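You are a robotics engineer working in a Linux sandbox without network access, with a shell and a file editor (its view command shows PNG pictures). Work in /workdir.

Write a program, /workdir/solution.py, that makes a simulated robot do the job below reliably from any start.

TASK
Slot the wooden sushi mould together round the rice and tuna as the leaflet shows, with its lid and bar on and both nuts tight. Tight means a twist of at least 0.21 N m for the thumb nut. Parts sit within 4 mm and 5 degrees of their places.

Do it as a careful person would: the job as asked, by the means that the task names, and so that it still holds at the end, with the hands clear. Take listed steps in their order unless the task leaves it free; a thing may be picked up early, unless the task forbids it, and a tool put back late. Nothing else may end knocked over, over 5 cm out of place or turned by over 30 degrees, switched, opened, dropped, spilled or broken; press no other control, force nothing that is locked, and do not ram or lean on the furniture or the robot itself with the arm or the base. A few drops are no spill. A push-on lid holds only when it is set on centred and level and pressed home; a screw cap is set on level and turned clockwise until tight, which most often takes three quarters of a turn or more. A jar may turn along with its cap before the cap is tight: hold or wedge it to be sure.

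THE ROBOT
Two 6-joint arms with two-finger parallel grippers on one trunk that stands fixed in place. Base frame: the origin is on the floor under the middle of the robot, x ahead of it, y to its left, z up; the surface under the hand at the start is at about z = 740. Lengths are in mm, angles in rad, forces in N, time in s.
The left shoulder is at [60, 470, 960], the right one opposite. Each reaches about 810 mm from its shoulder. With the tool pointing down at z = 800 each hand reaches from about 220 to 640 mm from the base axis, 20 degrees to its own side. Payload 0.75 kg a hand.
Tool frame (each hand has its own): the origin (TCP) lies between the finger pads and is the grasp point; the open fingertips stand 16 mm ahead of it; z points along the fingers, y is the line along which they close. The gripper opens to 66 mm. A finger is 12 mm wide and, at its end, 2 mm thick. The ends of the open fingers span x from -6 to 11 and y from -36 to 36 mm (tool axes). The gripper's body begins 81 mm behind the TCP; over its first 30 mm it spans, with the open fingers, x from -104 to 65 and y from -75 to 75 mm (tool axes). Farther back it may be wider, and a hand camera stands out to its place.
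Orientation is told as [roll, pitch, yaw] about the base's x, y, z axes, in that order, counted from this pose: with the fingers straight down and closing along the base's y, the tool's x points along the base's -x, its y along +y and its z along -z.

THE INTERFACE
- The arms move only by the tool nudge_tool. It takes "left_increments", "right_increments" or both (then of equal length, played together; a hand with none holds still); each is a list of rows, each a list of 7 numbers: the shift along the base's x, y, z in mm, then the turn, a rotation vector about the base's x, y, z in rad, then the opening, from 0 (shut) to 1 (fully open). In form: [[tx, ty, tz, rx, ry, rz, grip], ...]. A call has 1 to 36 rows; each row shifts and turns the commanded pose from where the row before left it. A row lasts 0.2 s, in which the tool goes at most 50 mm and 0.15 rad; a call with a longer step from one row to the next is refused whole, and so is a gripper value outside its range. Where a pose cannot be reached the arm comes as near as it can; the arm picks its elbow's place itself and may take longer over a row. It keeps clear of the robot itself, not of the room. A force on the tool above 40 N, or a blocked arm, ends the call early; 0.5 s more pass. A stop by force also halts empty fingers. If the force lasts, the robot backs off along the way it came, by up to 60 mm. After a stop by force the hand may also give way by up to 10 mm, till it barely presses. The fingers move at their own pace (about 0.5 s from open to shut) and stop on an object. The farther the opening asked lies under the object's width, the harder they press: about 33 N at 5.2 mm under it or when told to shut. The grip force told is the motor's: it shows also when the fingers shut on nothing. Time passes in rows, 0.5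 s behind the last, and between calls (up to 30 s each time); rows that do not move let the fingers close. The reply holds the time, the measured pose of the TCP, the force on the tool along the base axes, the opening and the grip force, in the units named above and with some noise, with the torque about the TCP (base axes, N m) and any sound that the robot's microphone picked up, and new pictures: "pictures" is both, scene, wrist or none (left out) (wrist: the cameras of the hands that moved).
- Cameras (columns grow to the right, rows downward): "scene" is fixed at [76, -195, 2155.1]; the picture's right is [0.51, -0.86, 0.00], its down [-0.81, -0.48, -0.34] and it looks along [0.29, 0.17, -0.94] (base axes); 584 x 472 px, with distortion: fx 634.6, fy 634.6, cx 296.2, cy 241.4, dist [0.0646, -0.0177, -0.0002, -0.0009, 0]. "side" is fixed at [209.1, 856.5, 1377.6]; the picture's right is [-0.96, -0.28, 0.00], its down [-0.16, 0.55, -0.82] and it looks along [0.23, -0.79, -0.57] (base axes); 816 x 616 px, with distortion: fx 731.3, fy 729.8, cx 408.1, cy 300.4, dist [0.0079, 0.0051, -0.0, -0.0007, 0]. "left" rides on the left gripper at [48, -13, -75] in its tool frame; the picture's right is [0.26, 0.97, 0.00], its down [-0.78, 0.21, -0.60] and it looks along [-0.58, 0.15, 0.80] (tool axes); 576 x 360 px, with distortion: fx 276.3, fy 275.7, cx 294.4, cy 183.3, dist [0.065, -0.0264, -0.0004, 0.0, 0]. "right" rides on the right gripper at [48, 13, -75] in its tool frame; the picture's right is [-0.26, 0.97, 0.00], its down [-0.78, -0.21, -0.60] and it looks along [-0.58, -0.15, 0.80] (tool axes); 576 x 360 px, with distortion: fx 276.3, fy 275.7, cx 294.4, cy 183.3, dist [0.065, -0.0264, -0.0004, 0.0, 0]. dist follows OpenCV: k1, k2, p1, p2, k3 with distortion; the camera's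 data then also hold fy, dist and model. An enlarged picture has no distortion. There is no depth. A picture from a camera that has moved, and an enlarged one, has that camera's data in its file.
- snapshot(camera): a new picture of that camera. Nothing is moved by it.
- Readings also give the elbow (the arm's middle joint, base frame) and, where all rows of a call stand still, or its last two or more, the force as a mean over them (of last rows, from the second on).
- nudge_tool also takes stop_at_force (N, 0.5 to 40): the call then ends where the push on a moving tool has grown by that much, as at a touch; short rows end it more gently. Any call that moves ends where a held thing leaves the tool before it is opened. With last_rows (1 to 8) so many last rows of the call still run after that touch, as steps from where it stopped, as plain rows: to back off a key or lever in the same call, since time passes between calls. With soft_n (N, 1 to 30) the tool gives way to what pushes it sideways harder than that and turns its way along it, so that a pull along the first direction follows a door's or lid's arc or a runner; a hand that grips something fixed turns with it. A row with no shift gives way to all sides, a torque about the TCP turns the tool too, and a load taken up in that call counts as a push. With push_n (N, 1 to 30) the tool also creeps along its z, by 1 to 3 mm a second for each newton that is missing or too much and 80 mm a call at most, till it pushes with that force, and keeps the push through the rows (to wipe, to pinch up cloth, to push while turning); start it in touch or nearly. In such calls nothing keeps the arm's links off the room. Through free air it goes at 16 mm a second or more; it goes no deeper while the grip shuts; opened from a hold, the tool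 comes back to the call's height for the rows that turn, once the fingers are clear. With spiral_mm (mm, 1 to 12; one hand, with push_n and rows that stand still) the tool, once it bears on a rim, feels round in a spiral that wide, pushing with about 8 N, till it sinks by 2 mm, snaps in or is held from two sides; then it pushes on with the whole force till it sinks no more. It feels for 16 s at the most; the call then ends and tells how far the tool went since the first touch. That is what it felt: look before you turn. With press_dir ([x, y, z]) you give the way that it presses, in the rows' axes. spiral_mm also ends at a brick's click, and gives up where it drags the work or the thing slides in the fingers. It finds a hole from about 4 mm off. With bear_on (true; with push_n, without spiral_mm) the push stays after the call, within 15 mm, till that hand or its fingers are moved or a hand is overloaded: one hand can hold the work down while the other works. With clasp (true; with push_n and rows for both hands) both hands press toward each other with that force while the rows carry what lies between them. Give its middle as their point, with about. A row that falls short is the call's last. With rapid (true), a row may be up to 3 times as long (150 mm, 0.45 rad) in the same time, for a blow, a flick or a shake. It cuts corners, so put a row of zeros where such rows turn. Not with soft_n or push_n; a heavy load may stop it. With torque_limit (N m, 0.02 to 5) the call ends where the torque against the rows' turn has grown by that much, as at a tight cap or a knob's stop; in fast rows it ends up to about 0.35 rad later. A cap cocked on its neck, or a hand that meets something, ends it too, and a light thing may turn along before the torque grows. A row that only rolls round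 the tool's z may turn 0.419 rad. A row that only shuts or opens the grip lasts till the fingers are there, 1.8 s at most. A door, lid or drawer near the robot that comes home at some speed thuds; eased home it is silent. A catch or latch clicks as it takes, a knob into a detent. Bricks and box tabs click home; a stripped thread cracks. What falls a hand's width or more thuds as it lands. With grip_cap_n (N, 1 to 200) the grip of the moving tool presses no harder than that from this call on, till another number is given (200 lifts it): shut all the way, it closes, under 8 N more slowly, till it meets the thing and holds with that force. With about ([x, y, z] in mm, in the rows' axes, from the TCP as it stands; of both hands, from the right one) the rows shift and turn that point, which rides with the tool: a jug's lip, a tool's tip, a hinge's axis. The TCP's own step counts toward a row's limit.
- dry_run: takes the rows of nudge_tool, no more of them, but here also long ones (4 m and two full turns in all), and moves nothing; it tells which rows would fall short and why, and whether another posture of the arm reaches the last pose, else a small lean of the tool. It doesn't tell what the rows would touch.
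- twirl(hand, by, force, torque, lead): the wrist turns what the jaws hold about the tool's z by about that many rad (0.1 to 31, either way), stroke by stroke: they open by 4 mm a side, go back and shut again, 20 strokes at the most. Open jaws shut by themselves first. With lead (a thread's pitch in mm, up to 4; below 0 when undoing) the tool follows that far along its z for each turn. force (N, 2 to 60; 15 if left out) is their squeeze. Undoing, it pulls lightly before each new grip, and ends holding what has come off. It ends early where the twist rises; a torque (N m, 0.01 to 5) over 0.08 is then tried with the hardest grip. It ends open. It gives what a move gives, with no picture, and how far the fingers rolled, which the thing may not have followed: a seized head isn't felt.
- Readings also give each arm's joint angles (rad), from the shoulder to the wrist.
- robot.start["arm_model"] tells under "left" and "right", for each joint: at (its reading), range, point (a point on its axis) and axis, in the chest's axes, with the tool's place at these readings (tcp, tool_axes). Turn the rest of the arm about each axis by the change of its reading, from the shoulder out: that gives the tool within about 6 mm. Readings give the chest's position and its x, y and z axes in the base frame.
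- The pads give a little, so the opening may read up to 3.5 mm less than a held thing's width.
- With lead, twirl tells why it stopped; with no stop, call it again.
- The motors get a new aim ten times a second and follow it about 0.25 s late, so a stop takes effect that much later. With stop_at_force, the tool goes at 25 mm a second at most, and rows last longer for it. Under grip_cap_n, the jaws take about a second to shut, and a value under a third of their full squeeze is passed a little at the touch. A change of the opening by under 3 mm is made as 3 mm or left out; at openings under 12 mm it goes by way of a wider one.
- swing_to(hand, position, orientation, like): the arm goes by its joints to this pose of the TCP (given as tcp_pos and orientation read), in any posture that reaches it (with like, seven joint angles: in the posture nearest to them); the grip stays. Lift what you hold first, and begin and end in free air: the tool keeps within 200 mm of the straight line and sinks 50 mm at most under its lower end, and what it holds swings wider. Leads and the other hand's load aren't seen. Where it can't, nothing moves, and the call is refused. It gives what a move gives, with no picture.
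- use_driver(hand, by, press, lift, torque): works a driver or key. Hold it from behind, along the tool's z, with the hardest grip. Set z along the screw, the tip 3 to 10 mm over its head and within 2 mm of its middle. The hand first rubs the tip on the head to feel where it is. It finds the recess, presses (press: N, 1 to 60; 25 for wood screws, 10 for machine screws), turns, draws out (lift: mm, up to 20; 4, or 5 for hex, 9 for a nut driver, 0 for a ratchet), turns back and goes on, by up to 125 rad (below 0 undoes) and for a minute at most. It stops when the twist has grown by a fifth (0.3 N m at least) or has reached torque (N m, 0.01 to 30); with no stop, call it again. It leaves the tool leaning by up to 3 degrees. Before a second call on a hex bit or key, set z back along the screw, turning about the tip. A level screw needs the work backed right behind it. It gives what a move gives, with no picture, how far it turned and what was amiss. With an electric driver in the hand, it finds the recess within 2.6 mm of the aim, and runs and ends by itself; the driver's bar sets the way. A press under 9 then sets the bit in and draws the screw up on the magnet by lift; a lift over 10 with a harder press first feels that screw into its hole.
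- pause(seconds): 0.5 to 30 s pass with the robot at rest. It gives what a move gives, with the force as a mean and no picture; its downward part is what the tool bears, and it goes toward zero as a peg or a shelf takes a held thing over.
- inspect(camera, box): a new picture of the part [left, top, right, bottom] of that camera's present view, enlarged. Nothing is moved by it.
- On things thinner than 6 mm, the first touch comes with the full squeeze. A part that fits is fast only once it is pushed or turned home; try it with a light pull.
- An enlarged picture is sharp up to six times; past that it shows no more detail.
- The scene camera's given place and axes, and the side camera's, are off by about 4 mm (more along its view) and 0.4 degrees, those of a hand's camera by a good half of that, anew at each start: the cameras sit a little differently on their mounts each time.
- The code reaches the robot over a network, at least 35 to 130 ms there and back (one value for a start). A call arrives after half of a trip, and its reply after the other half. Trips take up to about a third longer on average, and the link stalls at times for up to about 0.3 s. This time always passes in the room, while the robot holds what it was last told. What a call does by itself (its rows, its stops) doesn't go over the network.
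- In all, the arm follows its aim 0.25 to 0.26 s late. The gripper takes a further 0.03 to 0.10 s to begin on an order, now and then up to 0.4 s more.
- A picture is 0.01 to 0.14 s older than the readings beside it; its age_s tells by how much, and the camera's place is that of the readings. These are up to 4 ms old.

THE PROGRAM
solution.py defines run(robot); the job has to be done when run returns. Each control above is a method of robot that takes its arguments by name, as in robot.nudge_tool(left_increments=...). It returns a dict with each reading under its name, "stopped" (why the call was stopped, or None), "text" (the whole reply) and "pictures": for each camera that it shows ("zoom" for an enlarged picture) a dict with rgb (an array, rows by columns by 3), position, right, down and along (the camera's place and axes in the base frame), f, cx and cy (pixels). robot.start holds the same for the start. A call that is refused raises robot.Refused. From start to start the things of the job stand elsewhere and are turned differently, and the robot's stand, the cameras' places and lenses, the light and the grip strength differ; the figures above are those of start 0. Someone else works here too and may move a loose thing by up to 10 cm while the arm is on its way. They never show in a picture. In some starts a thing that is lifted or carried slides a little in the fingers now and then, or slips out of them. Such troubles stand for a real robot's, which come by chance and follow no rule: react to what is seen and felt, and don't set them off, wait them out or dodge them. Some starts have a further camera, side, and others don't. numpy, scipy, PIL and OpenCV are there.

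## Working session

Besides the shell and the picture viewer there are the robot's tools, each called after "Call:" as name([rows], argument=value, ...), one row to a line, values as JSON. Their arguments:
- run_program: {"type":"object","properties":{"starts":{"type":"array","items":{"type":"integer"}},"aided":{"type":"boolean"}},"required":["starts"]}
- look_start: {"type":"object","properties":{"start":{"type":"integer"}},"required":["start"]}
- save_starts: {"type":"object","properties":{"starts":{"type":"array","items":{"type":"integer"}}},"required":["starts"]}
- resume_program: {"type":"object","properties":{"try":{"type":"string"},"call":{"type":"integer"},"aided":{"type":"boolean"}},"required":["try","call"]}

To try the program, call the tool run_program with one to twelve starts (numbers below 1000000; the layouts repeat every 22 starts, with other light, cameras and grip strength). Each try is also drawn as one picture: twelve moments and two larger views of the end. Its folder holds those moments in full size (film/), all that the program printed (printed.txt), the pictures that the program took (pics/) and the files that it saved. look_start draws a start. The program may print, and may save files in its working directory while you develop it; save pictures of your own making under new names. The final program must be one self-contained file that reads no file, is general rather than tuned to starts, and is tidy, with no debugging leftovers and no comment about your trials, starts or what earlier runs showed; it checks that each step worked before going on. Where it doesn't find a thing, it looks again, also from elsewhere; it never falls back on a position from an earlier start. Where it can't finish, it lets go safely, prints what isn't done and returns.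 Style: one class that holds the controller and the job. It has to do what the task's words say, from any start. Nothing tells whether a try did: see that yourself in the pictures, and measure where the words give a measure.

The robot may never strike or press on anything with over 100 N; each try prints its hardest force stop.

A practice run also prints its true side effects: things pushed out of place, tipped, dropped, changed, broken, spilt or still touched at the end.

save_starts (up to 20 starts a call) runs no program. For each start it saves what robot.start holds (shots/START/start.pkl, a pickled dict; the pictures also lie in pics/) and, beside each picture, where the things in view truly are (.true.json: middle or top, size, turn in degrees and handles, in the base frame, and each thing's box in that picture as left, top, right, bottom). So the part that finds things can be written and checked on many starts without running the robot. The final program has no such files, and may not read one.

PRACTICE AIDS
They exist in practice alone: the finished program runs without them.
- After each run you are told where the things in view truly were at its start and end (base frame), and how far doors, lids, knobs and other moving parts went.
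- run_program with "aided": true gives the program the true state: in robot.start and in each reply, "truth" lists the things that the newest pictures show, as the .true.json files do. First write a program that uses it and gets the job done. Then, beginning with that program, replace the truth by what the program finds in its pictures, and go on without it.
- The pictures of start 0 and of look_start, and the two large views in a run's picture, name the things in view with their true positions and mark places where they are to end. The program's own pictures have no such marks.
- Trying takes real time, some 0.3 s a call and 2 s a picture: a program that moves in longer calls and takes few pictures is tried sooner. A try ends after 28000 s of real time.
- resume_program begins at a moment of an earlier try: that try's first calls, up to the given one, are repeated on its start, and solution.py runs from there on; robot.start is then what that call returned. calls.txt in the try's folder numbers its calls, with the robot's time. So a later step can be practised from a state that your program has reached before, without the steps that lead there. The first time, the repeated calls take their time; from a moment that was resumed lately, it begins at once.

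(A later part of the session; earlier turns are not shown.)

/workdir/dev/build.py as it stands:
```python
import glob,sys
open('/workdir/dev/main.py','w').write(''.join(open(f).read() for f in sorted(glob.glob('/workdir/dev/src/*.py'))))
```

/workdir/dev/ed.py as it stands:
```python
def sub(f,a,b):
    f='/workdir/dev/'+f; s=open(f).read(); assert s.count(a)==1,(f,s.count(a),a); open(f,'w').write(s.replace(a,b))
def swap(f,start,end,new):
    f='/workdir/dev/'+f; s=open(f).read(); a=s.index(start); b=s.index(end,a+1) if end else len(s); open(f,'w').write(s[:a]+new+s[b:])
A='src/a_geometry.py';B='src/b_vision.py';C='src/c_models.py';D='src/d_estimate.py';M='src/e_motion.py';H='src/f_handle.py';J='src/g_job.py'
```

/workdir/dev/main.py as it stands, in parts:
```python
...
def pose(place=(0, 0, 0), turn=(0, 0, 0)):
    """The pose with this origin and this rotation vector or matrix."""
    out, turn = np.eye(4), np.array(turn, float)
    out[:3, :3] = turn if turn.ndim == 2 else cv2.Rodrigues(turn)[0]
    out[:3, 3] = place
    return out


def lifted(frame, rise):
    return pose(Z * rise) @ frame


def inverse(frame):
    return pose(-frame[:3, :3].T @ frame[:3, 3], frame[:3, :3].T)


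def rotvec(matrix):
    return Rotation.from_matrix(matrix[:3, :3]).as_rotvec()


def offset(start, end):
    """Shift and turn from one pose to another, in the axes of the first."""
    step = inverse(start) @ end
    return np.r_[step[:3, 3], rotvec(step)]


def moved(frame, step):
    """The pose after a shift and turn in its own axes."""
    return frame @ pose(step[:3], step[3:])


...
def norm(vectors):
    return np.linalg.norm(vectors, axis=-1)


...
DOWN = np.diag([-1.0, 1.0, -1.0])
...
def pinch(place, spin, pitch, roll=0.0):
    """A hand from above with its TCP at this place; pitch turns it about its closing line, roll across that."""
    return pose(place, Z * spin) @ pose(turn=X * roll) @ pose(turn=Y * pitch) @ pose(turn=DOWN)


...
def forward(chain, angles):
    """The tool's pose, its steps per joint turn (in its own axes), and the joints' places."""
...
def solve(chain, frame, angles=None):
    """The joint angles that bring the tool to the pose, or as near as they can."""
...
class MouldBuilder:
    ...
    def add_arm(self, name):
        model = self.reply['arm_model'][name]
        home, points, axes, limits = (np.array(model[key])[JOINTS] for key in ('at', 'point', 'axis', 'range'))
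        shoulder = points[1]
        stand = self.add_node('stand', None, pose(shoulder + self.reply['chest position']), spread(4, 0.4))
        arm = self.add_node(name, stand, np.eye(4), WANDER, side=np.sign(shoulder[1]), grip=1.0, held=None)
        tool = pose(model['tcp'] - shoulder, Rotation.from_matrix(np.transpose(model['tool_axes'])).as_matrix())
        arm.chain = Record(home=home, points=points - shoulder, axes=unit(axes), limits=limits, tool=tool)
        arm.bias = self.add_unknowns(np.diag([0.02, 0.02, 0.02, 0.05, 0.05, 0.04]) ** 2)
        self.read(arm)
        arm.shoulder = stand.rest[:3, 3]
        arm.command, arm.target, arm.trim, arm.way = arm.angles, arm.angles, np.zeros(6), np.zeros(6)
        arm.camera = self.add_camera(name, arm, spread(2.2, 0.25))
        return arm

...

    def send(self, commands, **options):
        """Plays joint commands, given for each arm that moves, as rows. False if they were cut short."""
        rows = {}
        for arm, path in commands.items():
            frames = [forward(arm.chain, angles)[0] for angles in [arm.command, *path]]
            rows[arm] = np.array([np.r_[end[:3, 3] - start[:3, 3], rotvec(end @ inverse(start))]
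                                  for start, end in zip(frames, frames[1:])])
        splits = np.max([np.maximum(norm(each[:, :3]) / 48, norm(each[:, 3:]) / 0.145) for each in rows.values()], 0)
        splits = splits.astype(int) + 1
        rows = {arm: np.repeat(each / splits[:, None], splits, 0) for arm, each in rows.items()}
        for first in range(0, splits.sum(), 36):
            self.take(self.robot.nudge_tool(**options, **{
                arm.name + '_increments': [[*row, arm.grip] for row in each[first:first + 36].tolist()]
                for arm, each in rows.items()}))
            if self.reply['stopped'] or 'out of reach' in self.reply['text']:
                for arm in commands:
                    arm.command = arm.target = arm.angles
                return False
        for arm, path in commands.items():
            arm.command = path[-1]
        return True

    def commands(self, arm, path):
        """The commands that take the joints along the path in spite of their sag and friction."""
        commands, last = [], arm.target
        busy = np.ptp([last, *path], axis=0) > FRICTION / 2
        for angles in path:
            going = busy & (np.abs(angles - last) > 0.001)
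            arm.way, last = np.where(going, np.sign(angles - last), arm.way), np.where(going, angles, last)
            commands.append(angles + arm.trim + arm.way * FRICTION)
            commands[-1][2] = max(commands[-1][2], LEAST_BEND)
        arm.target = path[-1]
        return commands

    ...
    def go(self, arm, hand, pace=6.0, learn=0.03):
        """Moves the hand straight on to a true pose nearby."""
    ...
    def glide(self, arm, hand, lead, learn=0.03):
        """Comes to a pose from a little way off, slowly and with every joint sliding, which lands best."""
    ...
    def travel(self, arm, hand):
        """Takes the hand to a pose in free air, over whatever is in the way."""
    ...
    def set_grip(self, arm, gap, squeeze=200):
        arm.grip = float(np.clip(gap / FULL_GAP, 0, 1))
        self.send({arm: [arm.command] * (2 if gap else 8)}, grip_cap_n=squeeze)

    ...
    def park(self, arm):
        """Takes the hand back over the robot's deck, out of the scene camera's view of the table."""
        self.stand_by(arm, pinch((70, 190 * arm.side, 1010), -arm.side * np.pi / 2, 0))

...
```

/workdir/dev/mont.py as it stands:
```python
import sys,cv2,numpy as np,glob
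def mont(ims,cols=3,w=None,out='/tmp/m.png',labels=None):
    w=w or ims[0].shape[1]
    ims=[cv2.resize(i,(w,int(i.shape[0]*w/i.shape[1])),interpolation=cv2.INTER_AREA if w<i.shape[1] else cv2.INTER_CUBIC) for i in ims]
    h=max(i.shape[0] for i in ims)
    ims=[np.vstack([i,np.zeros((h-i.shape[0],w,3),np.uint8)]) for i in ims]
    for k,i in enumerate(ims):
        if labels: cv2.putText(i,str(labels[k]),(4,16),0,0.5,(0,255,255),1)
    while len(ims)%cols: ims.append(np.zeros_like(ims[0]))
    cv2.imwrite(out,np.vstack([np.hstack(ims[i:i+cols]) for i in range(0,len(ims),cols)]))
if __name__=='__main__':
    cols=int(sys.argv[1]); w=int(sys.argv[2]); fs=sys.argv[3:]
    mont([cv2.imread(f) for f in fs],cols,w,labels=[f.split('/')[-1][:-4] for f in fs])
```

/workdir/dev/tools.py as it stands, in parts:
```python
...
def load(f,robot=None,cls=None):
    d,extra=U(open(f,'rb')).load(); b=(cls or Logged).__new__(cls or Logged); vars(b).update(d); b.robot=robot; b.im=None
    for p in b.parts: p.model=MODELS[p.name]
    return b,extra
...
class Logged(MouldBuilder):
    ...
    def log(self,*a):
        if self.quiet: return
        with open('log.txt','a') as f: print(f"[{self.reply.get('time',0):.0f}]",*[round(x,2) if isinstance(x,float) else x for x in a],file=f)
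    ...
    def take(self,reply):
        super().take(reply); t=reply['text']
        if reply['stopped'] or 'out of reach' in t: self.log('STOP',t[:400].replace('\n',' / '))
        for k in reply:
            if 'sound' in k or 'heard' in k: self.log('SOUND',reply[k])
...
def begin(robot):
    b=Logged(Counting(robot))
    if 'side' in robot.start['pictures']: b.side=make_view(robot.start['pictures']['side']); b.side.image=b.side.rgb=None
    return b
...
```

```bash
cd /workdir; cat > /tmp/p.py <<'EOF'
import pickle,numpy as np
np.set_printoptions(precision=1,suppress=True,linewidth=200)
for s in (3,5):
    O=pickle.load(open(f'/workdir/runs/018_start{s}/out.pkl','rb'))
    for name in('far','near'):
        S=[o for o in O if o[0]==name and o[1]=='saw']; E=np.array([o[-1] for o in S]); M=np.array([(o[3]-o[4])*o[6] for o in S])*1e3
        print(s,name,'saw z',E[:,2]); 
        if name=='far':
            for j in (1,2,4): print('    j',j,M[:,j].round().astype(int))
        print('   xy sd',E.std(0),'max',abs(E).max(0))
        for p in (1.5,3,6,12,25):
            S=[o for o in O if o[0]==name and o[1]=='pace' and o[2]==p]; E=np.array([o[-1] for o in S]); M=np.array([(o[3]-o[4])*o[6] for o in S])*1e3
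            print('   pace',p,'mean',E.mean(0),'sd',E.std(0),'| lag',M.mean(0).round(),M.std(0))
EOF
python /tmp/p.py | sed -E 's/  +/ /g'
```

```text
3 far saw z [-1.4 -0.6 -1.1 -0.5 -0.3 -0.3 -1. -0.2 -0. -0.1 -1.1 -0.5 0.8 0.2 0.4 -0.1 -0.4 -0.6 0.2 0.5]
 j 1 [ 0 0 -2 -2 1 1 -1 1 2 1 -1 -1 0 -1 -2 0 -1 -2 -1 0]
 j 2 [-4 -1 0 2 -3 -4 -2 -1 -4 -1 -1 1 3 2 4 0 0 1 2 2]
 j 4 [-2 -2 2 0 -4 -4 -3 -2 -4 0 -1 0 1 -1 1 0 -3 -1 -1 0]
 xy sd [0.2 0.5 0.6] max [1.4 1.3 1.4]
 pace 1.5 mean [0.2 3.5 0.6] sd [0.8 1. 0.9] | lag [-3. -7. 12. 1. -2. 8.] [0.4 4.4 5.5 3.2 4.2 6.5]
 pace 3 mean [ 1.8 6.8 -0.5] sd [0.8 1.2 0.1] | lag [ -3. -19. 29. 1. 1. 10.] [0.6 5.1 9.1 1.5 5.2 2.9]
 pace 6 mean [ 2.6 7.1 -0.2] sd [0.4 0.5 0.4] | lag [ -1. -20. 30. -2. -1. 7.] [0.2 1.9 5.2 2.7 6.2 4.1]
 pace 12 mean [ 2.6 6.7 -0.5] sd [0.5 0.3 0.2] | lag [ -1. -19. 28. -1. -1. 8.] [0.3 1.4 2.6 2.1 3.8 2.8]
 pace 25 mean [ 2.8 7.4 -0.9] sd [0.4 0.4 0.3] | lag [ -1. -22. 32. -2. -1. 6.] [0.3 1.8 3. 1.6 2.6 3.2]
3 near saw z [-1.2 -0.8 -0.9 -0.4 -0.2 -0.1 -0.7 -0.2 0. -0.2 0.4 -0.1 -0.2 0.2 0. 0.5 -0.3 -0.4 -0. 0.1]
 xy sd [0.2 0.3 0.4] max [0.9 1. 1.2]
 pace 1.5 mean [ 1.6 2.6 -1.8] sd [0.9 1.2 0.5] | lag [ -3. -11. 10. -7. -3. -1.] [0.8 3.5 5.9 2.9 2. 1.4]
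 pace 3 mean [ 2.3 4.1 -1.2] sd [0.6 0.3 0.4] | lag [ -5. -17. 22. -11. 7. -0.] [1.4 2.2 2.5 1.3 3.5 3.1]
 pace 6 mean [ 1. 4.5 -0.7] sd [0.2 0.3 0.3] | lag [ -8. -17. 24. -11. 13. -5.] [0.3 0.8 1.4 1.2 1.2 0.8]
 pace 12 mean [ 0.2 4.3 -0.8] sd [0.2 0.4 0.4] | lag [ -9. -15. 20. -10. 9. -4.] [0.4 1.8 2.3 0.7 2.2 1.2]
 pace 25 mean [ 0.1 4. -0.7] sd [0.3 0.3 0.6] | lag [ -9. -12. 16. -11. 6. -5.] [1.1 1. 1.7 1.6 1.8 3.3]
5 far saw z [-0.8 -0.6 -0.4 -3.4 -3.2 -3.2 -2. -2.7 -2.1 -0.9 -0.7 -0.6 -0.5 -0.4 -0.4 -1.3 -0.9 -0.3 -0.6 -0.7]
 j 1 [ 2 1 2 -1 -2 -3 -1 -3 -3 -3 -2 -3 -3 -3 -1 -1 0 0 0 -2]
 j 2 [-7 -6 -7 -9 -5 -2 -4 -1 -1 2 2 3 4 3 1 -3 -3 -1 -1 1]
 j 4 [-12 -10 -10 -4 4 4 0 4 1 1 4 2 6 3 2 -1 -1 2 1 2]
 xy sd [0.4 0.7 1. ] max [2.4 1.5 3.4]
 pace 1.5 mean [-0.3 2.5 -0.4] sd [0.5 1.1 0.6] | lag [-3. -7. 11. 4. 3. 10.] [1.6 4. 6.5 4. 5.7 7.1]
 pace 3 mean [ 1.7 4.5 -0.9] sd [0.5 0.4 0.6] | lag [ -2. -15. 22. 4. 2. 12.] [0.9 1.5 3.2 1.2 3.7 1.9]
 pace 6 mean [ 2.8 4.5 -1. ] sd [0.2 0.9 0.4] | lag [ 1. -16. 22. 1. 1. 7.] [1.2 3. 4.5 1.7 2.7 2.5]
 pace 12 mean [ 3. 3.9 -0.7] sd [0.4 0.5 0.8] | lag [ 2. -14. 19. -3. 0. 1.] [0.4 2.7 4.3 2.3 4.8 2.5]
 pace 25 mean [ 3.4 4.5 -1.3] sd [0.4 0.6 0.5] | lag [ 3. -16. 21. -5. -3. -2.] [1. 1.9 4.5 1.6 4.3 2.3]
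5 near saw z [-1.1 -2.3 -2.6 -1.3 -0.5 0.1 -0.8 -0.7 -0.6 -0.8 -0.6 -0.3 -1.6 -1. -0.5 -1.3 -0.7 -0.3 -1.1 -0.2]
 xy sd [0.3 0.4 0.7] max [1. 1.2 2.6]
 pace 1.5 mean [ 1.2 1.6 -1.6] sd [0.8 0.8 0.6] | lag [-3. -9. 8. -7. 1. 2.] [0.4 3. 5.9 2.4 4.2 1.7]
 pace 3 mean [ 3. 3.7 -0.5] sd [0.2 0.5 0.4] | lag [ -3. -15. 22. -11. 8. 3.] [0.3 1.9 3.3 0.8 3.2 2.3]
 pace 6 mean [ 3.3 4.5 -0.2] sd [0.5 0.4 0.5] | lag [ -4. -20. 30. -12. 15. 3.] [1. 2.5 3.4 0.6 3. 1.3]
 pace 12 mean [2.8 4.5 0.1] sd [0.2 0.4 0.4] | lag [ -5. -18. 29. -13. 15. 1.] [0.3 2. 2. 0.7 0.7 1.9]
 pace 25 mean [ 3.3 4.1 -0. ] sd [0.3 0.8 0.4] | lag [ -3. -18. 28. -12. 15. 2.] [1. 2.3 4.3 0.7 2.7 1.7]
```

```bash
cd /workdir; cat > /tmp/p.py <<'EOF'
import pickle,numpy as np
np.set_printoptions(precision=0,suppress=True,linewidth=200)
for s in (3,5):
    O=pickle.load(open(f'/workdir/runs/018_start{s}/out.pkl','rb'))
    for name in('far','near'):
        S=[o for o in O if o[0]==name][18:36]; M=np.array([(o[5]-o[4]) for o in S])*1e3
        print(s,name,'trim',S[0][7]*1e3,'way',S[-1][6],'q',S[0][4]*1e3)
        for j in range(6): print('    cmd-q',j,M[:,j].round().astype(int))
EOF
python /tmp/p.py | sed -E 's/  +/ /g'
```

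```text
3 far trim [ 7. -7. -2. -32. -24. 26.] way [ 1. 1. 1. 1. -1. -1.] q [1113. 596. 1445. 347. 675. -683.]
 cmd-q 0 [8 8 8 8 8 8 8 7 7 7 7 8 9 9 9 8 9 9]
 cmd-q 1 [ 8 9 8 8 2 2 2 -5 -2 -2 -7 -6 -11 -12 -18 -15 -13 -14]
 cmd-q 2 [ 9 9 12 11 22 21 19 27 22 22 31 28 38 40 50 44 45 45]
 cmd-q 3 [-25 -24 -28 -26 -26 -24 -26 -17 -23 -24 -25 -26 -25 -24 -22 -27 -28 -27]
 cmd-q 4 [-30 -31 -31 -23 -36 -28 -28 -30 -23 -25 -29 -25 -32 -33 -40 -36 -39 -38]
 cmd-q 5 [15 15 22 16 17 11 14 0 9 11 14 14 8 9 5 10 16 14]
3 near trim [ 12. -25. 32. -21. -25. 14.] way [ 1. 1. 1. -1. -1. 1.] q [1032. 367. 1749. -2. 1028. -539.]
 cmd-q 0 [14 14 14 13 13 13 13 12 12 12 11 11 12 11 9 8 8 7]
 cmd-q 1 [ -9 -9 -14 -18 -15 -20 -21 -21 -25 -23 -27 -24 -23 -29 -25 -25 -25 -25]
 cmd-q 2 [41 42 42 49 46 49 53 56 61 59 66 62 60 66 63 64 64 65]
 cmd-q 3 [-26 -26 -23 -24 -21 -21 -18 -17 -16 -16 -15 -16 -18 -17 -14 -17 -17 -15]
 cmd-q 4 [-34 -34 -28 -31 -27 -27 -29 -30 -33 -33 -40 -36 -38 -44 -41 -41 -44 -45]
 cmd-q 5 [18 18 17 19 17 17 20 21 19 21 20 20 24 21 15 14 15 13]
5 far trim [ 7. -9. -4. -31. -18. 27.] way [ 1. 1. 1. 1. -1. -1.] q [1112. 596. 1447. 348. 677. -687.]
 cmd-q 0 [ 8 8 8 9 11 8 5 7 7 8 8 9 10 10 10 10 10 11]
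 cmd-q 1 [ 6 5 6 2 3 -2 -5 -3 -5 -7 -9 -9 -7 -6 -10 -10 -10 -15]
 cmd-q 2 [ 4 6 5 15 12 17 27 16 22 20 29 27 28 25 27 31 29 36]
 cmd-q 3 [-25 -25 -26 -24 -23 -22 -15 -24 -16 -22 -19 -23 -22 -23 -23 -22 -24 -24]
 cmd-q 4 [-26 -27 -18 -33 -30 -30 -35 -21 -27 -20 -30 -28 -32 -27 -24 -29 -25 -31]
 cmd-q 5 [19 19 19 18 15 6 1 11 1 7 8 10 6 11 7 11 14 12]
5 near trim [ 14. -20. 20. -21. -15. 12.] way [ 1. 1. 1. -1. -1. 1.] q [1032. 370. 1748. -1. 1029. -545.]
 cmd-q 0 [16 16 16 16 15 15 15 14 15 15 14 15 15 15 14 14 14 15]
 cmd-q 1 [ -7 -5 -9 -10 -13 -14 -12 -17 -18 -18 -16 -19 -19 -19 -19 -22 -20 -26]
 cmd-q 2 [29 29 31 29 36 35 35 46 45 48 46 53 50 48 52 57 55 61]
 cmd-q 3 [-27 -27 -24 -22 -20 -18 -20 -17 -18 -17 -14 -16 -16 -16 -16 -16 -15 -16]
 cmd-q 4 [-24 -26 -20 -19 -22 -18 -22 -32 -25 -30 -26 -34 -27 -25 -29 -34 -33 -40]
 cmd-q 5 [22 21 18 21 20 19 23 22 22 25 23 23 21 23 20 18 19 23]
```

```bash
cd /workdir/dev; cat > exp3.py <<'EOF'
from tools import *
def run(robot):
    def show(tag,r): open('log.txt','a').write(f"{tag} {r['time']} {r['left_tcp_pos']} {r['left_orientation']}\n")
    def rep(tag,row,n):
        for k in range(n): r=robot.nudge_tool(left_increments=[row+[1]]*36)
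        show(tag,r)
    rep('run-up',[.5,0,0,0,0,.002],1)
    rep('.04 x180 (7.2), .0004 (.072)',[.04,0,0,0,0,.0004],5)
    rep('.14 x72 (10.1), .0014 (.101)',[.14,0,0,0,0,.0014],2)
    rep('.06 x180 (10.8), .0006 (.108)',[.06,0,0,0,0,.0006],5)
    rep('.014 x360 (5), .00014 (.05)',[.014,0,0,0,0,.00014],10)
    rep('run-up',[.5,0,-1,0,0,.002],1)
    rep('.04 x108 (4.3), .0004 (.043), z-108',[.04,0,-1,0,0,.0004],3)
EOF
```

```text
(no output)
```

Call:
run_program(starts=[3])

```text
start 3: the program ran to its end; ended at 211 s after 27 calls; force stops 0; side effects: none; picture: runs/019_start3/film.png
truly, at the start (base frame, mm): mould base middle [349.0, 108.0, 814.0], turned -139.0 degrees; rice bar middle [344.0, 448.0, 759.0], turned 60.0 degrees; tuna slice middle [423.0, 313.0, 754.0], turned 99.0 degrees; tuna slice middle [492.0, 346.0, 754.0], turned -90.0 degrees; long wall middle [392.0, -160.0, 774.0], turned -90.0 degrees; long wall middle [447.0, -160.0, 774.0], turned -90.0 degrees; end wall middle [507.0, -115.0, 774.0], turned -90.0 degrees; end wall middle [562.0, -115.0, 774.0], turned -90.0 degrees; mould lid middle [590.0, 466.0, 765.0], turned -108.0 degrees; clamp bar middle [567.0, 120.0, 756.0], turned -90.0 degrees; thumb nut middle [535.0, -216.0, 757.0], turned 58.0 degrees; thumb nut middle [640.0, -315.0, 748.0], turned 12.0 degrees; black cutting board middle [507.0, 120.0, 748.0], turned -90.0 degrees
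truly, at the end (base frame, mm): mould base middle [349.0, 108.0, 814.0], turned -139.0 degrees; rice bar middle [344.0, 448.0, 759.0], turned 60.0 degrees; tuna slice middle [423.0, 313.0, 754.0], turned 99.0 degrees; tuna slice middle [492.0, 346.0, 754.0], turned -90.0 degrees; long wall middle [392.0, -160.0, 774.0], turned -90.0 degrees; long wall middle [447.0, -160.0, 774.0], turned -90.0 degrees; end wall middle [507.0, -115.0, 774.0], turned -90.0 degrees; end wall middle [562.0, -115.0, 774.0], turned -90.0 degrees; mould lid middle [590.0, 466.0, 765.0], turned -108.0 degrees; clamp bar middle [567.0, 120.0, 756.0], turned -90.0 degrees; thumb nut middle [535.0, -216.0, 757.0], turned 58.0 degrees; thumb nut middle [640.0, -315.0, 748.0], turned 12.0 degrees; black cutting board middle [507.0, 120.0, 748.0], turned -90.0 degrees; sushi mould leaflet middle [770.0, 76.0, 873.0], turned -90.0 degrees
```

```bash
cat /workdir/runs/019_start3/log.txt
```

```text
run-up 7.8 [452.0, 319.9, 1016.9] [0.007, 0.01, 0.054]
.04 x180 (7.2), .0004 (.072) 46.8 [453.9, 319.9, 1016.8] [0.01, 0.014, 0.124]
.14 x72 (10.1), .0014 (.101) 62.4 [460.8, 320.1, 1017.5] [0.009, 0.01, 0.222]
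.06 x180 (10.8), .0006 (.108) 101.3 [478.1, 319.7, 1017.6] [0.012, 0.009, 0.318]
.014 x360 (5), .00014 (.05) 179.3 [479.9, 319.9, 1015.4] [0.012, 0.009, 0.382]
run-up 187.1 [496.6, 319.5, 984.3] [0.011, 0.003, 0.448]
.04 x108 (4.3), .0004 (.043), z-108 210.5 [497.7, 320.3, 877.9] [0.003, -0.002, 0.485]
```

```bash
cd /workdir/dev; cat > /tmp/e.py <<'EOF'
import sys; sys.path.insert(0,'/workdir/dev')
from ed import *
swap(M,"    def send(","    def commands(",'''    def row(self, arm, frame):
        """The row that takes the commanded pose on to this one. Rows count in tenths of a mm: none is lost."""
        shift, turn = (frame - arm.sent)[:3, 3].round(1), rotvec(frame @ inverse(arm.sent)).round(4)
        arm.sent = pose(arm.sent[:3, 3] + shift, (pose(turn=turn) @ arm.sent)[:3, :3])
        return [*shift.tolist(), *turn.tolist(), arm.grip]

    def send(self, commands, **options):
        """Plays joint commands, given for each arm that moves, as rows. False if they were cut short."""
        rows = {arm: [] for arm in commands}
        for angles in zip(*commands.values()):
            ends = [forward(arm.chain, each)[0] for arm, each in zip(commands, angles)]
            steps = [offset(arm.sent, end) for arm, end in zip(commands, ends)]
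            count = int(max(max(norm(step[:3]) / 46, norm(step[3:]) / 0.14) for step in steps)) + 1
            for arm, start, step in zip(commands, [arm.sent for arm in commands], steps):
                rows[arm] += [self.row(arm, moved(start, step * (index + 1) / count)) for index in range(count)]
        for first in range(0, len(rows[arm]), 36):
            self.take(self.robot.nudge_tool(**options, **{
                arm.name + '_increments': each[first:first + 36] for arm, each in rows.items()}))
            if self.reply['stopped'] or 'out of reach' in self.reply['text']:
                for arm in commands:
                    self.lose_track(arm)
                return False
        return True

    def lose_track(self, arm):
        """After a call that ends by itself, the commanded pose is known only to be near the measured one."""
        arm.target, arm.sent, arm.anchored = arm.angles, forward(arm.chain, arm.angles)[0], False

    def anchor(self, arm):
        """In free air, sets the commanded pose to what it is taken to be."""
        frame = arm.parent.rest @ arm.sent
        self.take(self.robot.swing_to(
            hand=arm.name, position=frame[:3, 3].tolist(), like=np.insert(arm.angles, 2, 0).tolist(),
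            orientation=Rotation.from_matrix(frame[:3, :3] @ DOWN).as_euler('xyz').tolist()))
        arm.anchored = True

''')
sub(M,"self.send({arm: [arm.command] * (2 if gap else 8)}, grip_cap_n=squeeze)","self.take(self.robot.nudge_tool(grip_cap_n=squeeze, **{\n            arm.name + '_increments': [self.row(arm, arm.sent)] * (2 if gap else 8)}))")
sub(D,"        arm.command, arm.target, arm.trim, arm.way = arm.angles, arm.angles, np.zeros(6), np.zeros(6)\n","        arm.trim, arm.way = np.zeros(6), np.zeros(6)\n        self.lose_track(arm)\n")
EOF
python /tmp/e.py; python build.py; cat > exp3.py <<'EOF'
from tools import *
def run(robot):
    b=begin(robot); out=[]; R=np.random.default_rng(1)
    for arm in b.arms: b.anchor(arm); b.log(b.reply['text'][-300:],(arm.target-arm.angles)*1e3)
    b.park(b.left); arm=b.right
    for name,H in (('far',pose((276,60,892))@pose(turn=X*0.5)@pose(turn=Z*np.pi/2)@pose(turn=DOWN)),('near',pinch((276,-110,892),np.pi/2,0))):
        b.travel(arm,lifted(H,40))
        for k in range(2): b.glide(arm,H,25*Z)
        def rec(*tag): out.append((name,*tag,arm.target.copy(),arm.angles.copy(),solve(arm.chain,arm.sent,arm.angles),arm.way.copy(),arm.trim.copy(),(forward(arm.chain,arm.angles)[0]-forward(arm.chain,arm.target)[0])[:3,3]))
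        for k in range(1,9): b.go(arm,lifted(H,-5*k),pace=5,learn=0); rec('saw',k)
        for k in range(6):
            for pace in (1.5,3,6,12):
                e=R.uniform(-10,10); L=R.uniform(15,40)
                b.go(arm,lifted(H,e+L),pace=12,learn=0); rec('up',pace); b.go(arm,lifted(H,e),pace=pace,learn=0); rec('pace',pace)
            b.glide(arm,lifted(H,R.uniform(-10,10))@pose(R.uniform(-2,2,3)),25*Z,learn=0); rec('pace',0)
    pickle.dump(out,open('out.pkl','wb'))
EOF
python -c "import exp3"
```

```text
(no output)
```

Call:
run_program(starts=[3,5])

```text
start 3: the program ran to its end; ended at 258 s after 133 calls; force stops 0; side effects: none; picture: runs/020_start3/film.png
truly, at the start (base frame, mm): mould base middle [349.0, 108.0, 814.0], turned -139.0 degrees; rice bar middle [344.0, 448.0, 759.0], turned 60.0 degrees; tuna slice middle [423.0, 313.0, 754.0], turned 99.0 degrees; tuna slice middle [492.0, 346.0, 754.0], turned -90.0 degrees; long wall middle [392.0, -160.0, 774.0], turned -90.0 degrees; long wall middle [447.0, -160.0, 774.0], turned -90.0 degrees; end wall middle [507.0, -115.0, 774.0], turned -90.0 degrees; end wall middle [562.0, -115.0, 774.0], turned -90.0 degrees; mould lid middle [590.0, 466.0, 765.0], turned -108.0 degrees; clamp bar middle [567.0, 120.0, 756.0], turned -90.0 degrees; thumb nut middle [535.0, -216.0, 757.0], turned 58.0 degrees; thumb nut middle [640.0, -315.0, 748.0], turned 12.0 degrees; black cutting board middle [507.0, 120.0, 748.0], turned -90.0 degrees
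truly, at the end (base frame, mm): mould base middle [349.0, 108.0, 814.0], turned -139.0 degrees; rice bar middle [344.0, 448.0, 759.0], turned 60.0 degrees; tuna slice middle [423.0, 313.0, 754.0], turned 99.0 degrees; tuna slice middle [492.0, 346.0, 754.0], turned -90.0 degrees; long wall middle [392.0, -160.0, 774.0], turned -90.0 degrees; long wall middle [447.0, -160.0, 774.0], turned -90.0 degrees; end wall middle [507.0, -115.0, 774.0], turned -90.0 degrees; end wall middle [562.0, -115.0, 774.0], turned -90.0 degrees; mould lid middle [590.0, 466.0, 765.0], turned -108.0 degrees; clamp bar middle [567.0, 120.0, 756.0], turned -90.0 degrees; thumb nut middle [535.0, -216.0, 757.0], turned 58.0 degrees; thumb nut middle [640.0, -315.0, 748.0], turned 12.0 degrees; black cutting board middle [507.0, 120.0, 748.0], turned -90.0 degrees

start 5: the program ran to its end; ended at 260 s after 133 calls; force stops 0; side effects: none; picture: runs/020_start5/film.png
truly, at the start (base frame, mm): mould base middle [398.0, 27.0, 815.0], turned -93.0 degrees; rice bar middle [348.0, 354.0, 761.0], turned 137.0 degrees; tuna slice middle [488.0, 412.0, 754.0], turned -24.0 degrees; tuna slice middle [486.0, 235.0, 754.0], turned 29.0 degrees; long wall middle [372.0, -257.0, 774.0], turned -91.0 degrees; long wall middle [427.0, -258.0, 774.0], turned -91.0 degrees; end wall middle [488.0, -214.0, 774.0], turned -91.0 degrees; end wall middle [543.0, -215.0, 774.0], turned -91.0 degrees; mould lid middle [643.0, 298.0, 765.0], turned -21.0 degrees; clamp bar middle [552.0, 20.0, 756.0], turned -91.0 degrees; thumb nut middle [588.0, -249.0, 757.0], turned 87.0 degrees; thumb nut middle [511.0, -318.0, 757.0], turned 163.0 degrees; black cutting board middle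 [492.0, 21.0, 748.0], turned -91.0 degrees
truly, at the end (base frame, mm): mould base middle [398.0, 27.0, 815.0], turned -93.0 degrees; rice bar middle [348.0, 354.0, 761.0], turned 137.0 degrees; tuna slice middle [488.0, 412.0, 754.0], turned -24.0 degrees; tuna slice middle [486.0, 235.0, 754.0], turned 29.0 degrees; long wall middle [372.0, -257.0, 774.0], turned -91.0 degrees; long wall middle [427.0, -258.0, 774.0], turned -91.0 degrees; end wall middle [488.0, -214.0, 774.0], turned -91.0 degrees; end wall middle [543.0, -215.0, 774.0], turned -91.0 degrees; mould lid middle [643.0, 298.0, 765.0], turned -21.0 degrees; clamp bar middle [552.0, 20.0, 756.0], turned -91.0 degrees; thumb nut middle [588.0, -249.0, 757.0], turned 87.0 degrees; thumb nut middle [511.0, -318.0, 757.0], turned 163.0 degrees; black cutting board middle [492.0, 21.0, 748.0], turned -91.0 degrees
```

```bash
cd /workdir; cat > /tmp/p.py <<'EOF'
import pickle,numpy as np
np.set_printoptions(precision=1,suppress=True,linewidth=200)
for s in (3,5):
    O=pickle.load(open(f'/workdir/runs/020_start{s}/out.pkl','rb'))
    for name in('far','near'):
        S=[o for o in O if o[0]==name and o[1]=='saw']; E=np.array([o[-1] for o in S])
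        print(s,name,'trim',S[0][7]*1e3,'saw sd',E.std(0),'max',abs(E).max(0))
        for t,ps in (('pace',(0,)),('pace',(1.5,)),('pace',(3,)),('pace',(6,)),('pace',(12,)),('up',(1.5,3,6,12))):
            S=[o for o in O if o[0]==name and o[1]==t and o[2] in ps]; E=np.array([o[-1] for o in S]); M=np.array([(o[3]-o[4])*o[6] for o in S])*1e3
            print('   ',t,ps[0],'mean',E.mean(0),'sd',E.std(0),'| lag',M.mean(0).round().astype(int),M.std(0).round().astype(int))
EOF
python /tmp/p.py | sed -E 's/  +/ /g'; head -c 700 runs/020_start3/log.txt
```

```text
3 far trim [ -1.4 -22.4 -6.5 -4. -1.4 1.9] saw sd [0.2 0.2 0.7] max [0.6 0.7 2.1]
 pace 0 mean [ 0.4 -0.3 -0.6] sd [0.3 0.1 0.4] | lag [-3 1 -2 17 -4 15] [1 1 3 5 4 5]
 pace 1.5 mean [-0.4 -0.1 -0.5] sd [1. 0.3 0.3] | lag [-5 1 -2 13 -3 9] [ 2 2 3 9 4 10]
 pace 3 mean [-0.4 -0.1 -0.2] sd [1.5 0.6 0.3] | lag [-5 2 -4 13 -6 9] [2 2 4 7 4 7]
 pace 6 mean [-0.1 -0.1 -0.5] sd [1.1 0.7 0.3] | lag [-5 0 0 16 -1 13] [2 1 3 6 3 7]
 pace 12 mean [-0. -0.2 0.2] sd [1.2 0.7 0.3] | lag [-5 2 -3 17 -4 14] [2 2 3 6 3 7]
 up 1.5 mean [ 0.2 -1.4 0.3] sd [1.3 0.7 0.7] | lag [ -4 -2 0 -21 -5 -17] [2 2 5 6 5 6]
3 near trim [ -3.3 -20.9 -8.4 13.1 3.6 -14.5] saw sd [0.4 0.3 0.2] max [1.3 0.7 0.8]
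 pace 0 mean [-0.4 0.5 0.4] sd [0.3 0.3 0.3] | lag [-3 1 0 -3 -1 -6] [1 2 3 2 3 3]
 pace 1.5 mean [-1.1 0.3 0.1] sd [0.9 0.6 0.3] | lag [ -6 2 -2 -7 -2 -10] [3 1 2 1 3 2]
 pace 3 mean [-1. 0.4 0.4] sd [1. 0.6 0.2] | lag [-6 2 -1 -8 -1 -9] [3 2 3 1 4 2]
 pace 6 mean [-1.2 0.4 0.4] sd [1. 0.7 0.3] | lag [-6 3 -3 -8 -3 -7] [3 2 3 1 3 3]
 pace 12 mean [-1. 0.8 0.8] sd [1.1 0.6 0.3] | lag [-6 3 -2 -7 -3 -7] [3 1 2 1 2 4]
 up 1.5 mean [-1.1 -0.2 3.3] sd [1. 0.7 1.3] | lag [-6 -8 -1 -8 -5 -9] [2 2 3 1 4 3]
5 far trim [ -1.7 -22.1 -9.9 0.6 2.2 -4.7] saw sd [0.4 0.4 0.4] max [1.4 0.7 0.9]
 pace 0 mean [-0.2 -0.1 0. ] sd [0.1 0.4 0.8] | lag [-3 0 1 10 1 9] [2 2 3 6 4 6]
 pace 1.5 mean [-0.9 0.2 -0. ] sd [1.4 0.7 0.8] | lag [-5 1 0 10 -1 6] [ 2 2 4 8 4 10]
 pace 3 mean [-1. 0.4 -0. ] sd [1.8 0.6 0.5] | lag [-5 0 0 10 -2 6] [2 2 3 5 3 6]
 pace 6 mean [-0.8 0.4 0.4] sd [1.6 1.1 0.2] | lag [-6 1 0 12 -2 8] [1 2 3 4 1 4]
 pace 12 mean [-1. 0.4 -0. ] sd [1.8 1.3 0.4] | lag [-6 1 0 11 -1 5] [ 2 4 7 8 4 11]
 up 1.5 mean [-0.5 -0.5 1.6] sd [1.4 0.8 0.8] | lag [ -5 -2 -6 -17 -11 -12] [2 2 3 6 3 7]
5 near trim [ -9.5 -18.9 -11.5 21.4 7.8 -25.1] saw sd [0.3 0.5 0.6] max [0.5 0.9 1.1]
 pace 0 mean [ 0.4 -0.1 0.1] sd [0.6 0.3 0.5] | lag [ 1 1 -1 0 -2 -3] [2 1 2 2 2 4]
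 pace 1.5 mean [-0. -0.1 0.2] sd [1.3 0.8 0.5] | lag [-3 2 -3 -1 -3 -5] [3 2 2 2 2 6]
 pace 3 mean [ 0. -0.2 0.3] sd [1.2 0.6 0.6] | lag [-2 1 -1 -1 -1 -2] [2 3 4 0 4 4]
 pace 6 mean [0.2 0.1 0.3] sd [1.3 0.5 0.5] | lag [-3 1 0 -2 -1 -3] [2 2 4 1 5 3]
 pace 12 mean [-0.2 -0.5 0.7] sd [1.3 0.7 0.5] | lag [-3 4 -3 -2 -2 -3] [1 2 4 1 4 4]
 up 1.5 mean [-0.3 -0.8 3.8] sd [1.2 1. 1.4] | lag [-3 -9 -1 -1 -7 -4] [2 3 4 1 3 5]
[1] 6.1, 8.8, 4.9]
right_moment: [-0.2, 0.12, -0.02]
right_finger_gap: 66.0
right_gripper_force: 0.0
right_joint angles: [0.969, 0.599, 0.0, 0.812, 0.002, 1.749, 0.965]
right_elbow: [184.1, -290.0, 1174.0]
chest position: [-0.0, 0.2, 960.1]
chest axes: [[1.0, 0.0, 0.0], [0.0, 1.0, 0.0], [0.0, 0.0, 1.0]] [-0.  -3.4 -3.4  0.7  3.3 -1.1]
[2] 6, -4.0, -0.2]
right_moment: [0.19, -0.11, 0.02]
right_finger_gap: 66.0
right_gripper_force: 0.0
right_joint angles: [0.969, 0.606, 0.0, 0.815, 0.002, 1.749, 0.965]
right_elbow: [184.0, -288.7, 1172.9]
chest position: [-0.0, 0.2, 960.1]
chest axes: [[1.0, 0.0, 0.0], [0.0, 1.0, 0.0], [0.0, 0.0, 1.0]] [ 0.1 -8.4 -0.7 -0.1  0.5  0.2]
[2] travel left [  70.  19
```

```bash
cd /workdir; cat > /tmp/p.py <<'EOF'
import pickle,numpy as np
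np.set_printoptions(precision=0,suppress=True,linewidth=250)
for s,name in ((3,'far'),(5,'near')):
    O=pickle.load(open(f'/workdir/runs/020_start{s}/out.pkl','rb'))
    S=[o for o in O if o[0]==name][4:44]; M=np.array([(o[5]-o[4]) for o in S])*1e3; Q=np.array([o[4] for o in S])*1e3
    print(s,name,'  '.join(o[1][0] if o[2] else 'G' for o in S))
    for j in (0,3,5): print(' c-q',j,*[f'{x:3.0f}' for x in M[:,j]]); print('   q',j,*[f'{x:3.0f}' for x in Q[:,j]-Q[0,j]])
EOF
python /tmp/p.py; grep band runs/016_start*/log.txt | sed -E 's/  +/ /g' | cut -c6-90
```

```text
3 far s  s  s  s  u  p  u  p  u  p  u  p  G  u  p  u  p  u  p  u  p  G  u  p  u  p  u  p  u  p  G  u  p  u  p  u  p  u  p  G
 c-q 0   1   0   1   1   0  -0   0   0   0  -0   0  -0  -0  -4  -2  -2  -3  -2  -3  -3  -2  -1  -2  -2  -2  -3  -3  -3  -2  -3   2  -1  -2  -1  -2  -1  -2  -2  -2  -0
   q 0   0   0   0  -0   0   1   0   1   1   1   1   1   5  -3  -5  -5  -4  -6  -4  -5  -5   3   3   3   3   4   3   3   3   3  -0   1   2   1   2   2   2   3   3   2
 c-q 3   9   9  10   8   5   4   4   2  -1  10   6  13  18   1   3   9  15   6  11   9  12  15  11  18  10  14   9  17  12  18  12  14  16  14  17  12  23  14  22  19
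   q 3   0   5  10  17 -63 -19 -57 -10 -44 -22 -59 -34 -37 -54 -15 -55 -26 -48 -20 -49 -22 -35 -71 -42 -56 -30 -62 -26 -54 -33 -27 -57 -23 -54 -32 -70 -40 -61 -39 -40
 c-q 5  -3  -4  -3  -5  -5   1  -3  -0   5 -10  -2 -11 -16  -3  -3  -7 -15  -0  -6  -7  -9 -13  -8 -18  -8 -11  -2 -16 -11 -18 -14 -13 -14 -14 -13 -11 -22 -10 -25 -22
   q 5   0  -6 -13 -19  90  28  80  21  61  34  80  48  53  80  28  74  40  62  26  66  31  50  96  58  76  41  80  36  73  47  44  76  31  73  41  96  55  78  56  59
5 near s  s  s  s  u  p  u  p  u  p  u  p  G  u  p  u  p  u  p  u  p  G  u  p  u  p  u  p  u  p  G  u  p  u  p  u  p  u  p  G
 c-q 0  -8  -7  -7  -7  -6  -7  -6  -6  -7  -7  -7  -7  -3  -5  -5  -6  -7  -7  -7  -7  -8  -8  -8  -8  -8  -8  -8  -7  -8  -8  -7  -8  -9  -9  -7  -7  -7  -7  -7  -4
   q 0   0  -1  -1  -1  -2  -1  -2  -1  -1  -0  -1  -1  -1 -11 -10 -10  -9  -9  -9  -9  -8   1   0   1   0   0   0  -0   0   1   1   1   1   1  -0  -1  -1  -0  -0  -2
 c-q 3  19  19  19  19  18  13  15  16  15  16  15  16  13  13  15  14  16  16  17  15  18  18  16  17  17  17  17  17  17  18  17  17  18  18  16  14  15  16  17  17
   q 3   0  -0  -0  -0   0   5   4   2   4   2   3   3   5   5   4   4   2   2   2   3   0   0   2   1   1   2   1   1   2   1   1   2   0   0   2   4   3   3   1   1
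 c-q 5 -25 -24 -24 -24 -17 -18 -17 -17 -19 -20 -19 -17 -20 -12 -13 -20 -22 -21 -22 -20 -21 -25 -21 -22 -21 -20 -20 -20 -19 -21 -19 -20 -21 -22 -19 -18 -18 -19 -19 -16
   q 5   0  -1  -1  -1  -7  -6  -8  -8  -6  -4  -5  -7  -1 -25 -24 -17 -15 -15 -15 -17 -15   1  -3  -3  -4  -5  -5  -5  -5  -4  -4  -5  -3  -3  -5  -7  -6  -6  -5  -7
016_start7/log.txt:[14] far band 1 [ 2.8 13.9 28.5 9.5 11. 1.8]
016_start7/log.txt:[18] far band -1 [ 6.1 25. -8.5 -7.9 -1.3 5.6]
016_start7/log.txt:[22] far band 1 [-1.4 11.6 27.6 16.4 10. -2.8]
016_start7/log.txt:[27] far band -1 [ 6.2 16.2 -20.6 -10.6 -12.8 5.2]
016_start7/log.txt:[109] near band 1 [-3.3 15.2 21.4 10. 8.2 -6. ]
016_start7/log.txt:[113] near band -1 [10.1 13.5 -3.2 -1. -2.5 10.4]
016_start7/log.txt:[118] near band 1 [-0.9 14.1 19. 5.3 7.9 -5.4]
016_start7/log.txt:[122] near band -1 [ 5.2 15. 0. -0.1 -0.2 7.1]
016_start9/log.txt:[13] far band 1 [-0.3 21.5 43.2 11.4 24.1 -2.8]
016_start9/log.txt:[17] far band -1 [ 1.5 14.6 -20.2 -1.4 -11.7 -1.9]
016_start9/log.txt:[22] far band 1 [ 1.7 19.2 38.6 9.1 20.8 -1.2]
016_start9/log.txt:[26] far band -1 [ 4.8 15. -23.6 -6.6 -11.2 2.6]
016_start9/log.txt:[107] near band 1 [-5. 21.7 28.8 9.5 14. -0.7]
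016_start9/log.txt:[111] near band -1 [ 4.7 6.6 -9.8 4.3 -4.3 -2.5]
016_start9/log.txt:[115] near band 1 [-0.3 20.8 26.3 2.8 12.3 3.3]
016_start9/log.txt:[119] near band -1 [ 5.3 5.7 -11.6 5.5 -7. -1.5]
```

```bash
cd /workdir/dev; cat > exp3.py <<'EOF'
from tools import *
def run(robot):
    b=begin(robot); arm=b.right; R=np.random.default_rng(1); np.set_printoptions(precision=0)
    def show(tag):
        e=lambda:np.r_[(forward(arm.chain,arm.angles)[0]-arm.sent)[:3,3],1e3*rotvec(forward(arm.chain,arm.angles)[0]@inverse(arm.sent))]
        a=e(); b.anchor(arm); b.log(tag,a,'anchored',e())
    def rows(F):
        r=[b.row(arm,f) for f in F]
        for k in range(0,len(r),36): b.take(robot.nudge_tool(right_increments=r[k:k+36]))
    def turn(v,n): rows([pose(arm.sent[:3,3],(pose(turn=np.array(v)*(k+1))@arm.sent)[:3,:3]) for k in range(n)])
    b.anchor(arm); show('start')
    turn((.0004,0,0),144); show('x.0004*144')
    turn((0,.0014,0),72); show('y.0014*72')
    turn((-.0006,-.0004,0),108); show('xy')
    for k in range(2):
        S=arm.sent; rows([moved(S,np.r_[0,0,0,.4*np.sin(t),.4*(1-np.cos(t)),0]) for t in np.linspace(0,2*np.pi,31)[1:]]); show('loop')
    S=arm.sent
    for k in range(3):
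        rows([lifted(S,-z) for z in (20,40,60,80,100,80,60,40,20,0)])
    show('updown')
    for k in range(3):
        b.travel(arm,pinch((300,-250+100*(k%2),950),1.5*(-1)**k,.4*(k%2))); show('travel')
    H=pose((276,60,892))@pose(turn=X*0.5)@pose(turn=Z*np.pi/2)@pose(turn=DOWN); b.park(b.left); b.travel(arm,H); show('far')
    for k in range(4):
        for i in range(3): b.go(arm,lifted(H,30),pace=12,learn=0); b.go(arm,H,pace=3,learn=0)
        show('cycles')
EOF
python -c "import exp3"
```

```text
(no output)
```

Call:
run_program(starts=[3])

```text
start 3: the program ran to its end; ended at 174 s after 61 calls; force stops 0; side effects: none; picture: runs/021_start3/film.png
truly, at the start (base frame, mm): mould base middle [349.0, 108.0, 814.0], turned -139.0 degrees; rice bar middle [344.0, 448.0, 759.0], turned 60.0 degrees; tuna slice middle [423.0, 313.0, 754.0], turned 99.0 degrees; tuna slice middle [492.0, 346.0, 754.0], turned -90.0 degrees; long wall middle [392.0, -160.0, 774.0], turned -90.0 degrees; long wall middle [447.0, -160.0, 774.0], turned -90.0 degrees; end wall middle [507.0, -115.0, 774.0], turned -90.0 degrees; end wall middle [562.0, -115.0, 774.0], turned -90.0 degrees; mould lid middle [590.0, 466.0, 765.0], turned -108.0 degrees; clamp bar middle [567.0, 120.0, 756.0], turned -90.0 degrees; thumb nut middle [535.0, -216.0, 757.0], turned 58.0 degrees; thumb nut middle [640.0, -315.0, 748.0], turned 12.0 degrees; black cutting board middle [507.0, 120.0, 748.0], turned -90.0 degrees
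truly, at the end (base frame, mm): mould base middle [349.0, 108.0, 814.0], turned -139.0 degrees; rice bar middle [344.0, 448.0, 759.0], turned 60.0 degrees; tuna slice middle [423.0, 313.0, 754.0], turned 99.0 degrees; tuna slice middle [492.0, 346.0, 754.0], turned -90.0 degrees; long wall middle [392.0, -160.0, 774.0], turned -90.0 degrees; long wall middle [447.0, -160.0, 774.0], turned -90.0 degrees; end wall middle [507.0, -115.0, 774.0], turned -90.0 degrees; end wall middle [562.0, -115.0, 774.0], turned -90.0 degrees; mould lid middle [590.0, 466.0, 765.0], turned -108.0 degrees; clamp bar middle [567.0, 120.0, 756.0], turned -90.0 degrees; thumb nut middle [535.0, -216.0, 757.0], turned 58.0 degrees; thumb nut middle [640.0, -315.0, 748.0], turned 12.0 degrees; black cutting board middle [507.0, 120.0, 748.0], turned -90.0 degrees
```

```bash
cd /workdir; sed -E 's/\. +/ /g; s/  +/ /g' runs/021_start3/log.txt | grep -v 'room'
```

```text
[2] start [ 0 0 -3 -5 3 0.] anchored [ 0 0 -4 -5 3 0.]
[34] x.0004*144 [ -1 0 -18 -46 19 -4.] anchored [ -0 1 -18 -35 24 -4.]
[50] y.0014*72 [ -1 -1 -8 -16 5 0.] anchored [ -1 -1 -8 -16 5 0.]
[74] xy [ 0 -1 -7 -8 17 -2.] anchored [ 0 -1 -7 -14 12 -3.]
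[76] STOP time: 75.5 / left_tcp_pos: [437.1, 320.0, 1016.6] / left_orientation: [0.011, 0.012, -0.004] / left_contact_force: [-0.4, -0.8, 1.1] / left_moment: [0.0, -0.02, 0.0] / left_finger_gap: 66.0 / left_gripper_force: 0.1 / left_joint angles: [0.38, 0.173, 0.0, 1.496, -0.005, 1.489, 0.377] / left_elbow: [162.1, 428.9, 1244.9] / right_tcp_pos: [348.2, -50.1, 1014.0] / right_orientation: [-0.187, 0.11, -0.009] / right_contact_
[77] loop [ -1 -1 -8 -165 42 7.] anchored [ 1 1 -19 -38 23 1.]
[78] STOP time: 78.0 / left_tcp_pos: [437.1, 320.0, 1016.6] / left_orientation: [0.011, 0.012, -0.004] / left_contact_force: [0.8, -0.5, -0.2] / left_moment: [-0.02, 0.01, 0.03] / left_finger_gap: 66.0 / left_gripper_force: 0.1 / left_joint angles: [0.38, 0.173, 0.0, 1.496, -0.005, 1.489, 0.377] / left_elbow: [162.1, 428.9, 1244.9] / right_tcp_pos: [348.3, -49.7, 1014.4] / right_orientation: [-0.184, 0.108, -0.007] / right_conta
[79] loop [ -0 -1 -8 -162 40 9.] anchored [ 1 1 -19 -42 23 1.]
[88] updown [ -1 -1 -10 -15 10 4.] anchored [ -1 -1 -9 -15 10 4.]
[95] travel [-1 0 0 -4 3 2.] anchored [-1 0 -0 -4 3 2.]
[106] travel [ -2 -5 -7 -18 12 2.] anchored [ -2 -5 -7 -16 12 2.]
[116] travel [ 0 1 -7 -10 17 -2.] anchored [ -0 0 -7 -10 17 -2.]
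[125] far [ -1 -2 -4 -13 2 1.] anchored [ -1 -2 -5 -13 2 1.]
[137] cycles [-1 -0 -4 -6 1 6.] anchored [-2 -0 -4 -8 1 4.]
[150] cycles [-1 -2 -4 -9 1 -3.] anchored [-1 -2 -4 -9 3 -2.]
[162] cycles [-2 -1 -3 -7 6 4.] anchored [-2 -1 -4 -9 6 4.]
[174] cycles [-0 -1 -4 -9 3 0.] anchored [-1 -1 -4 -9 3 0.]
```

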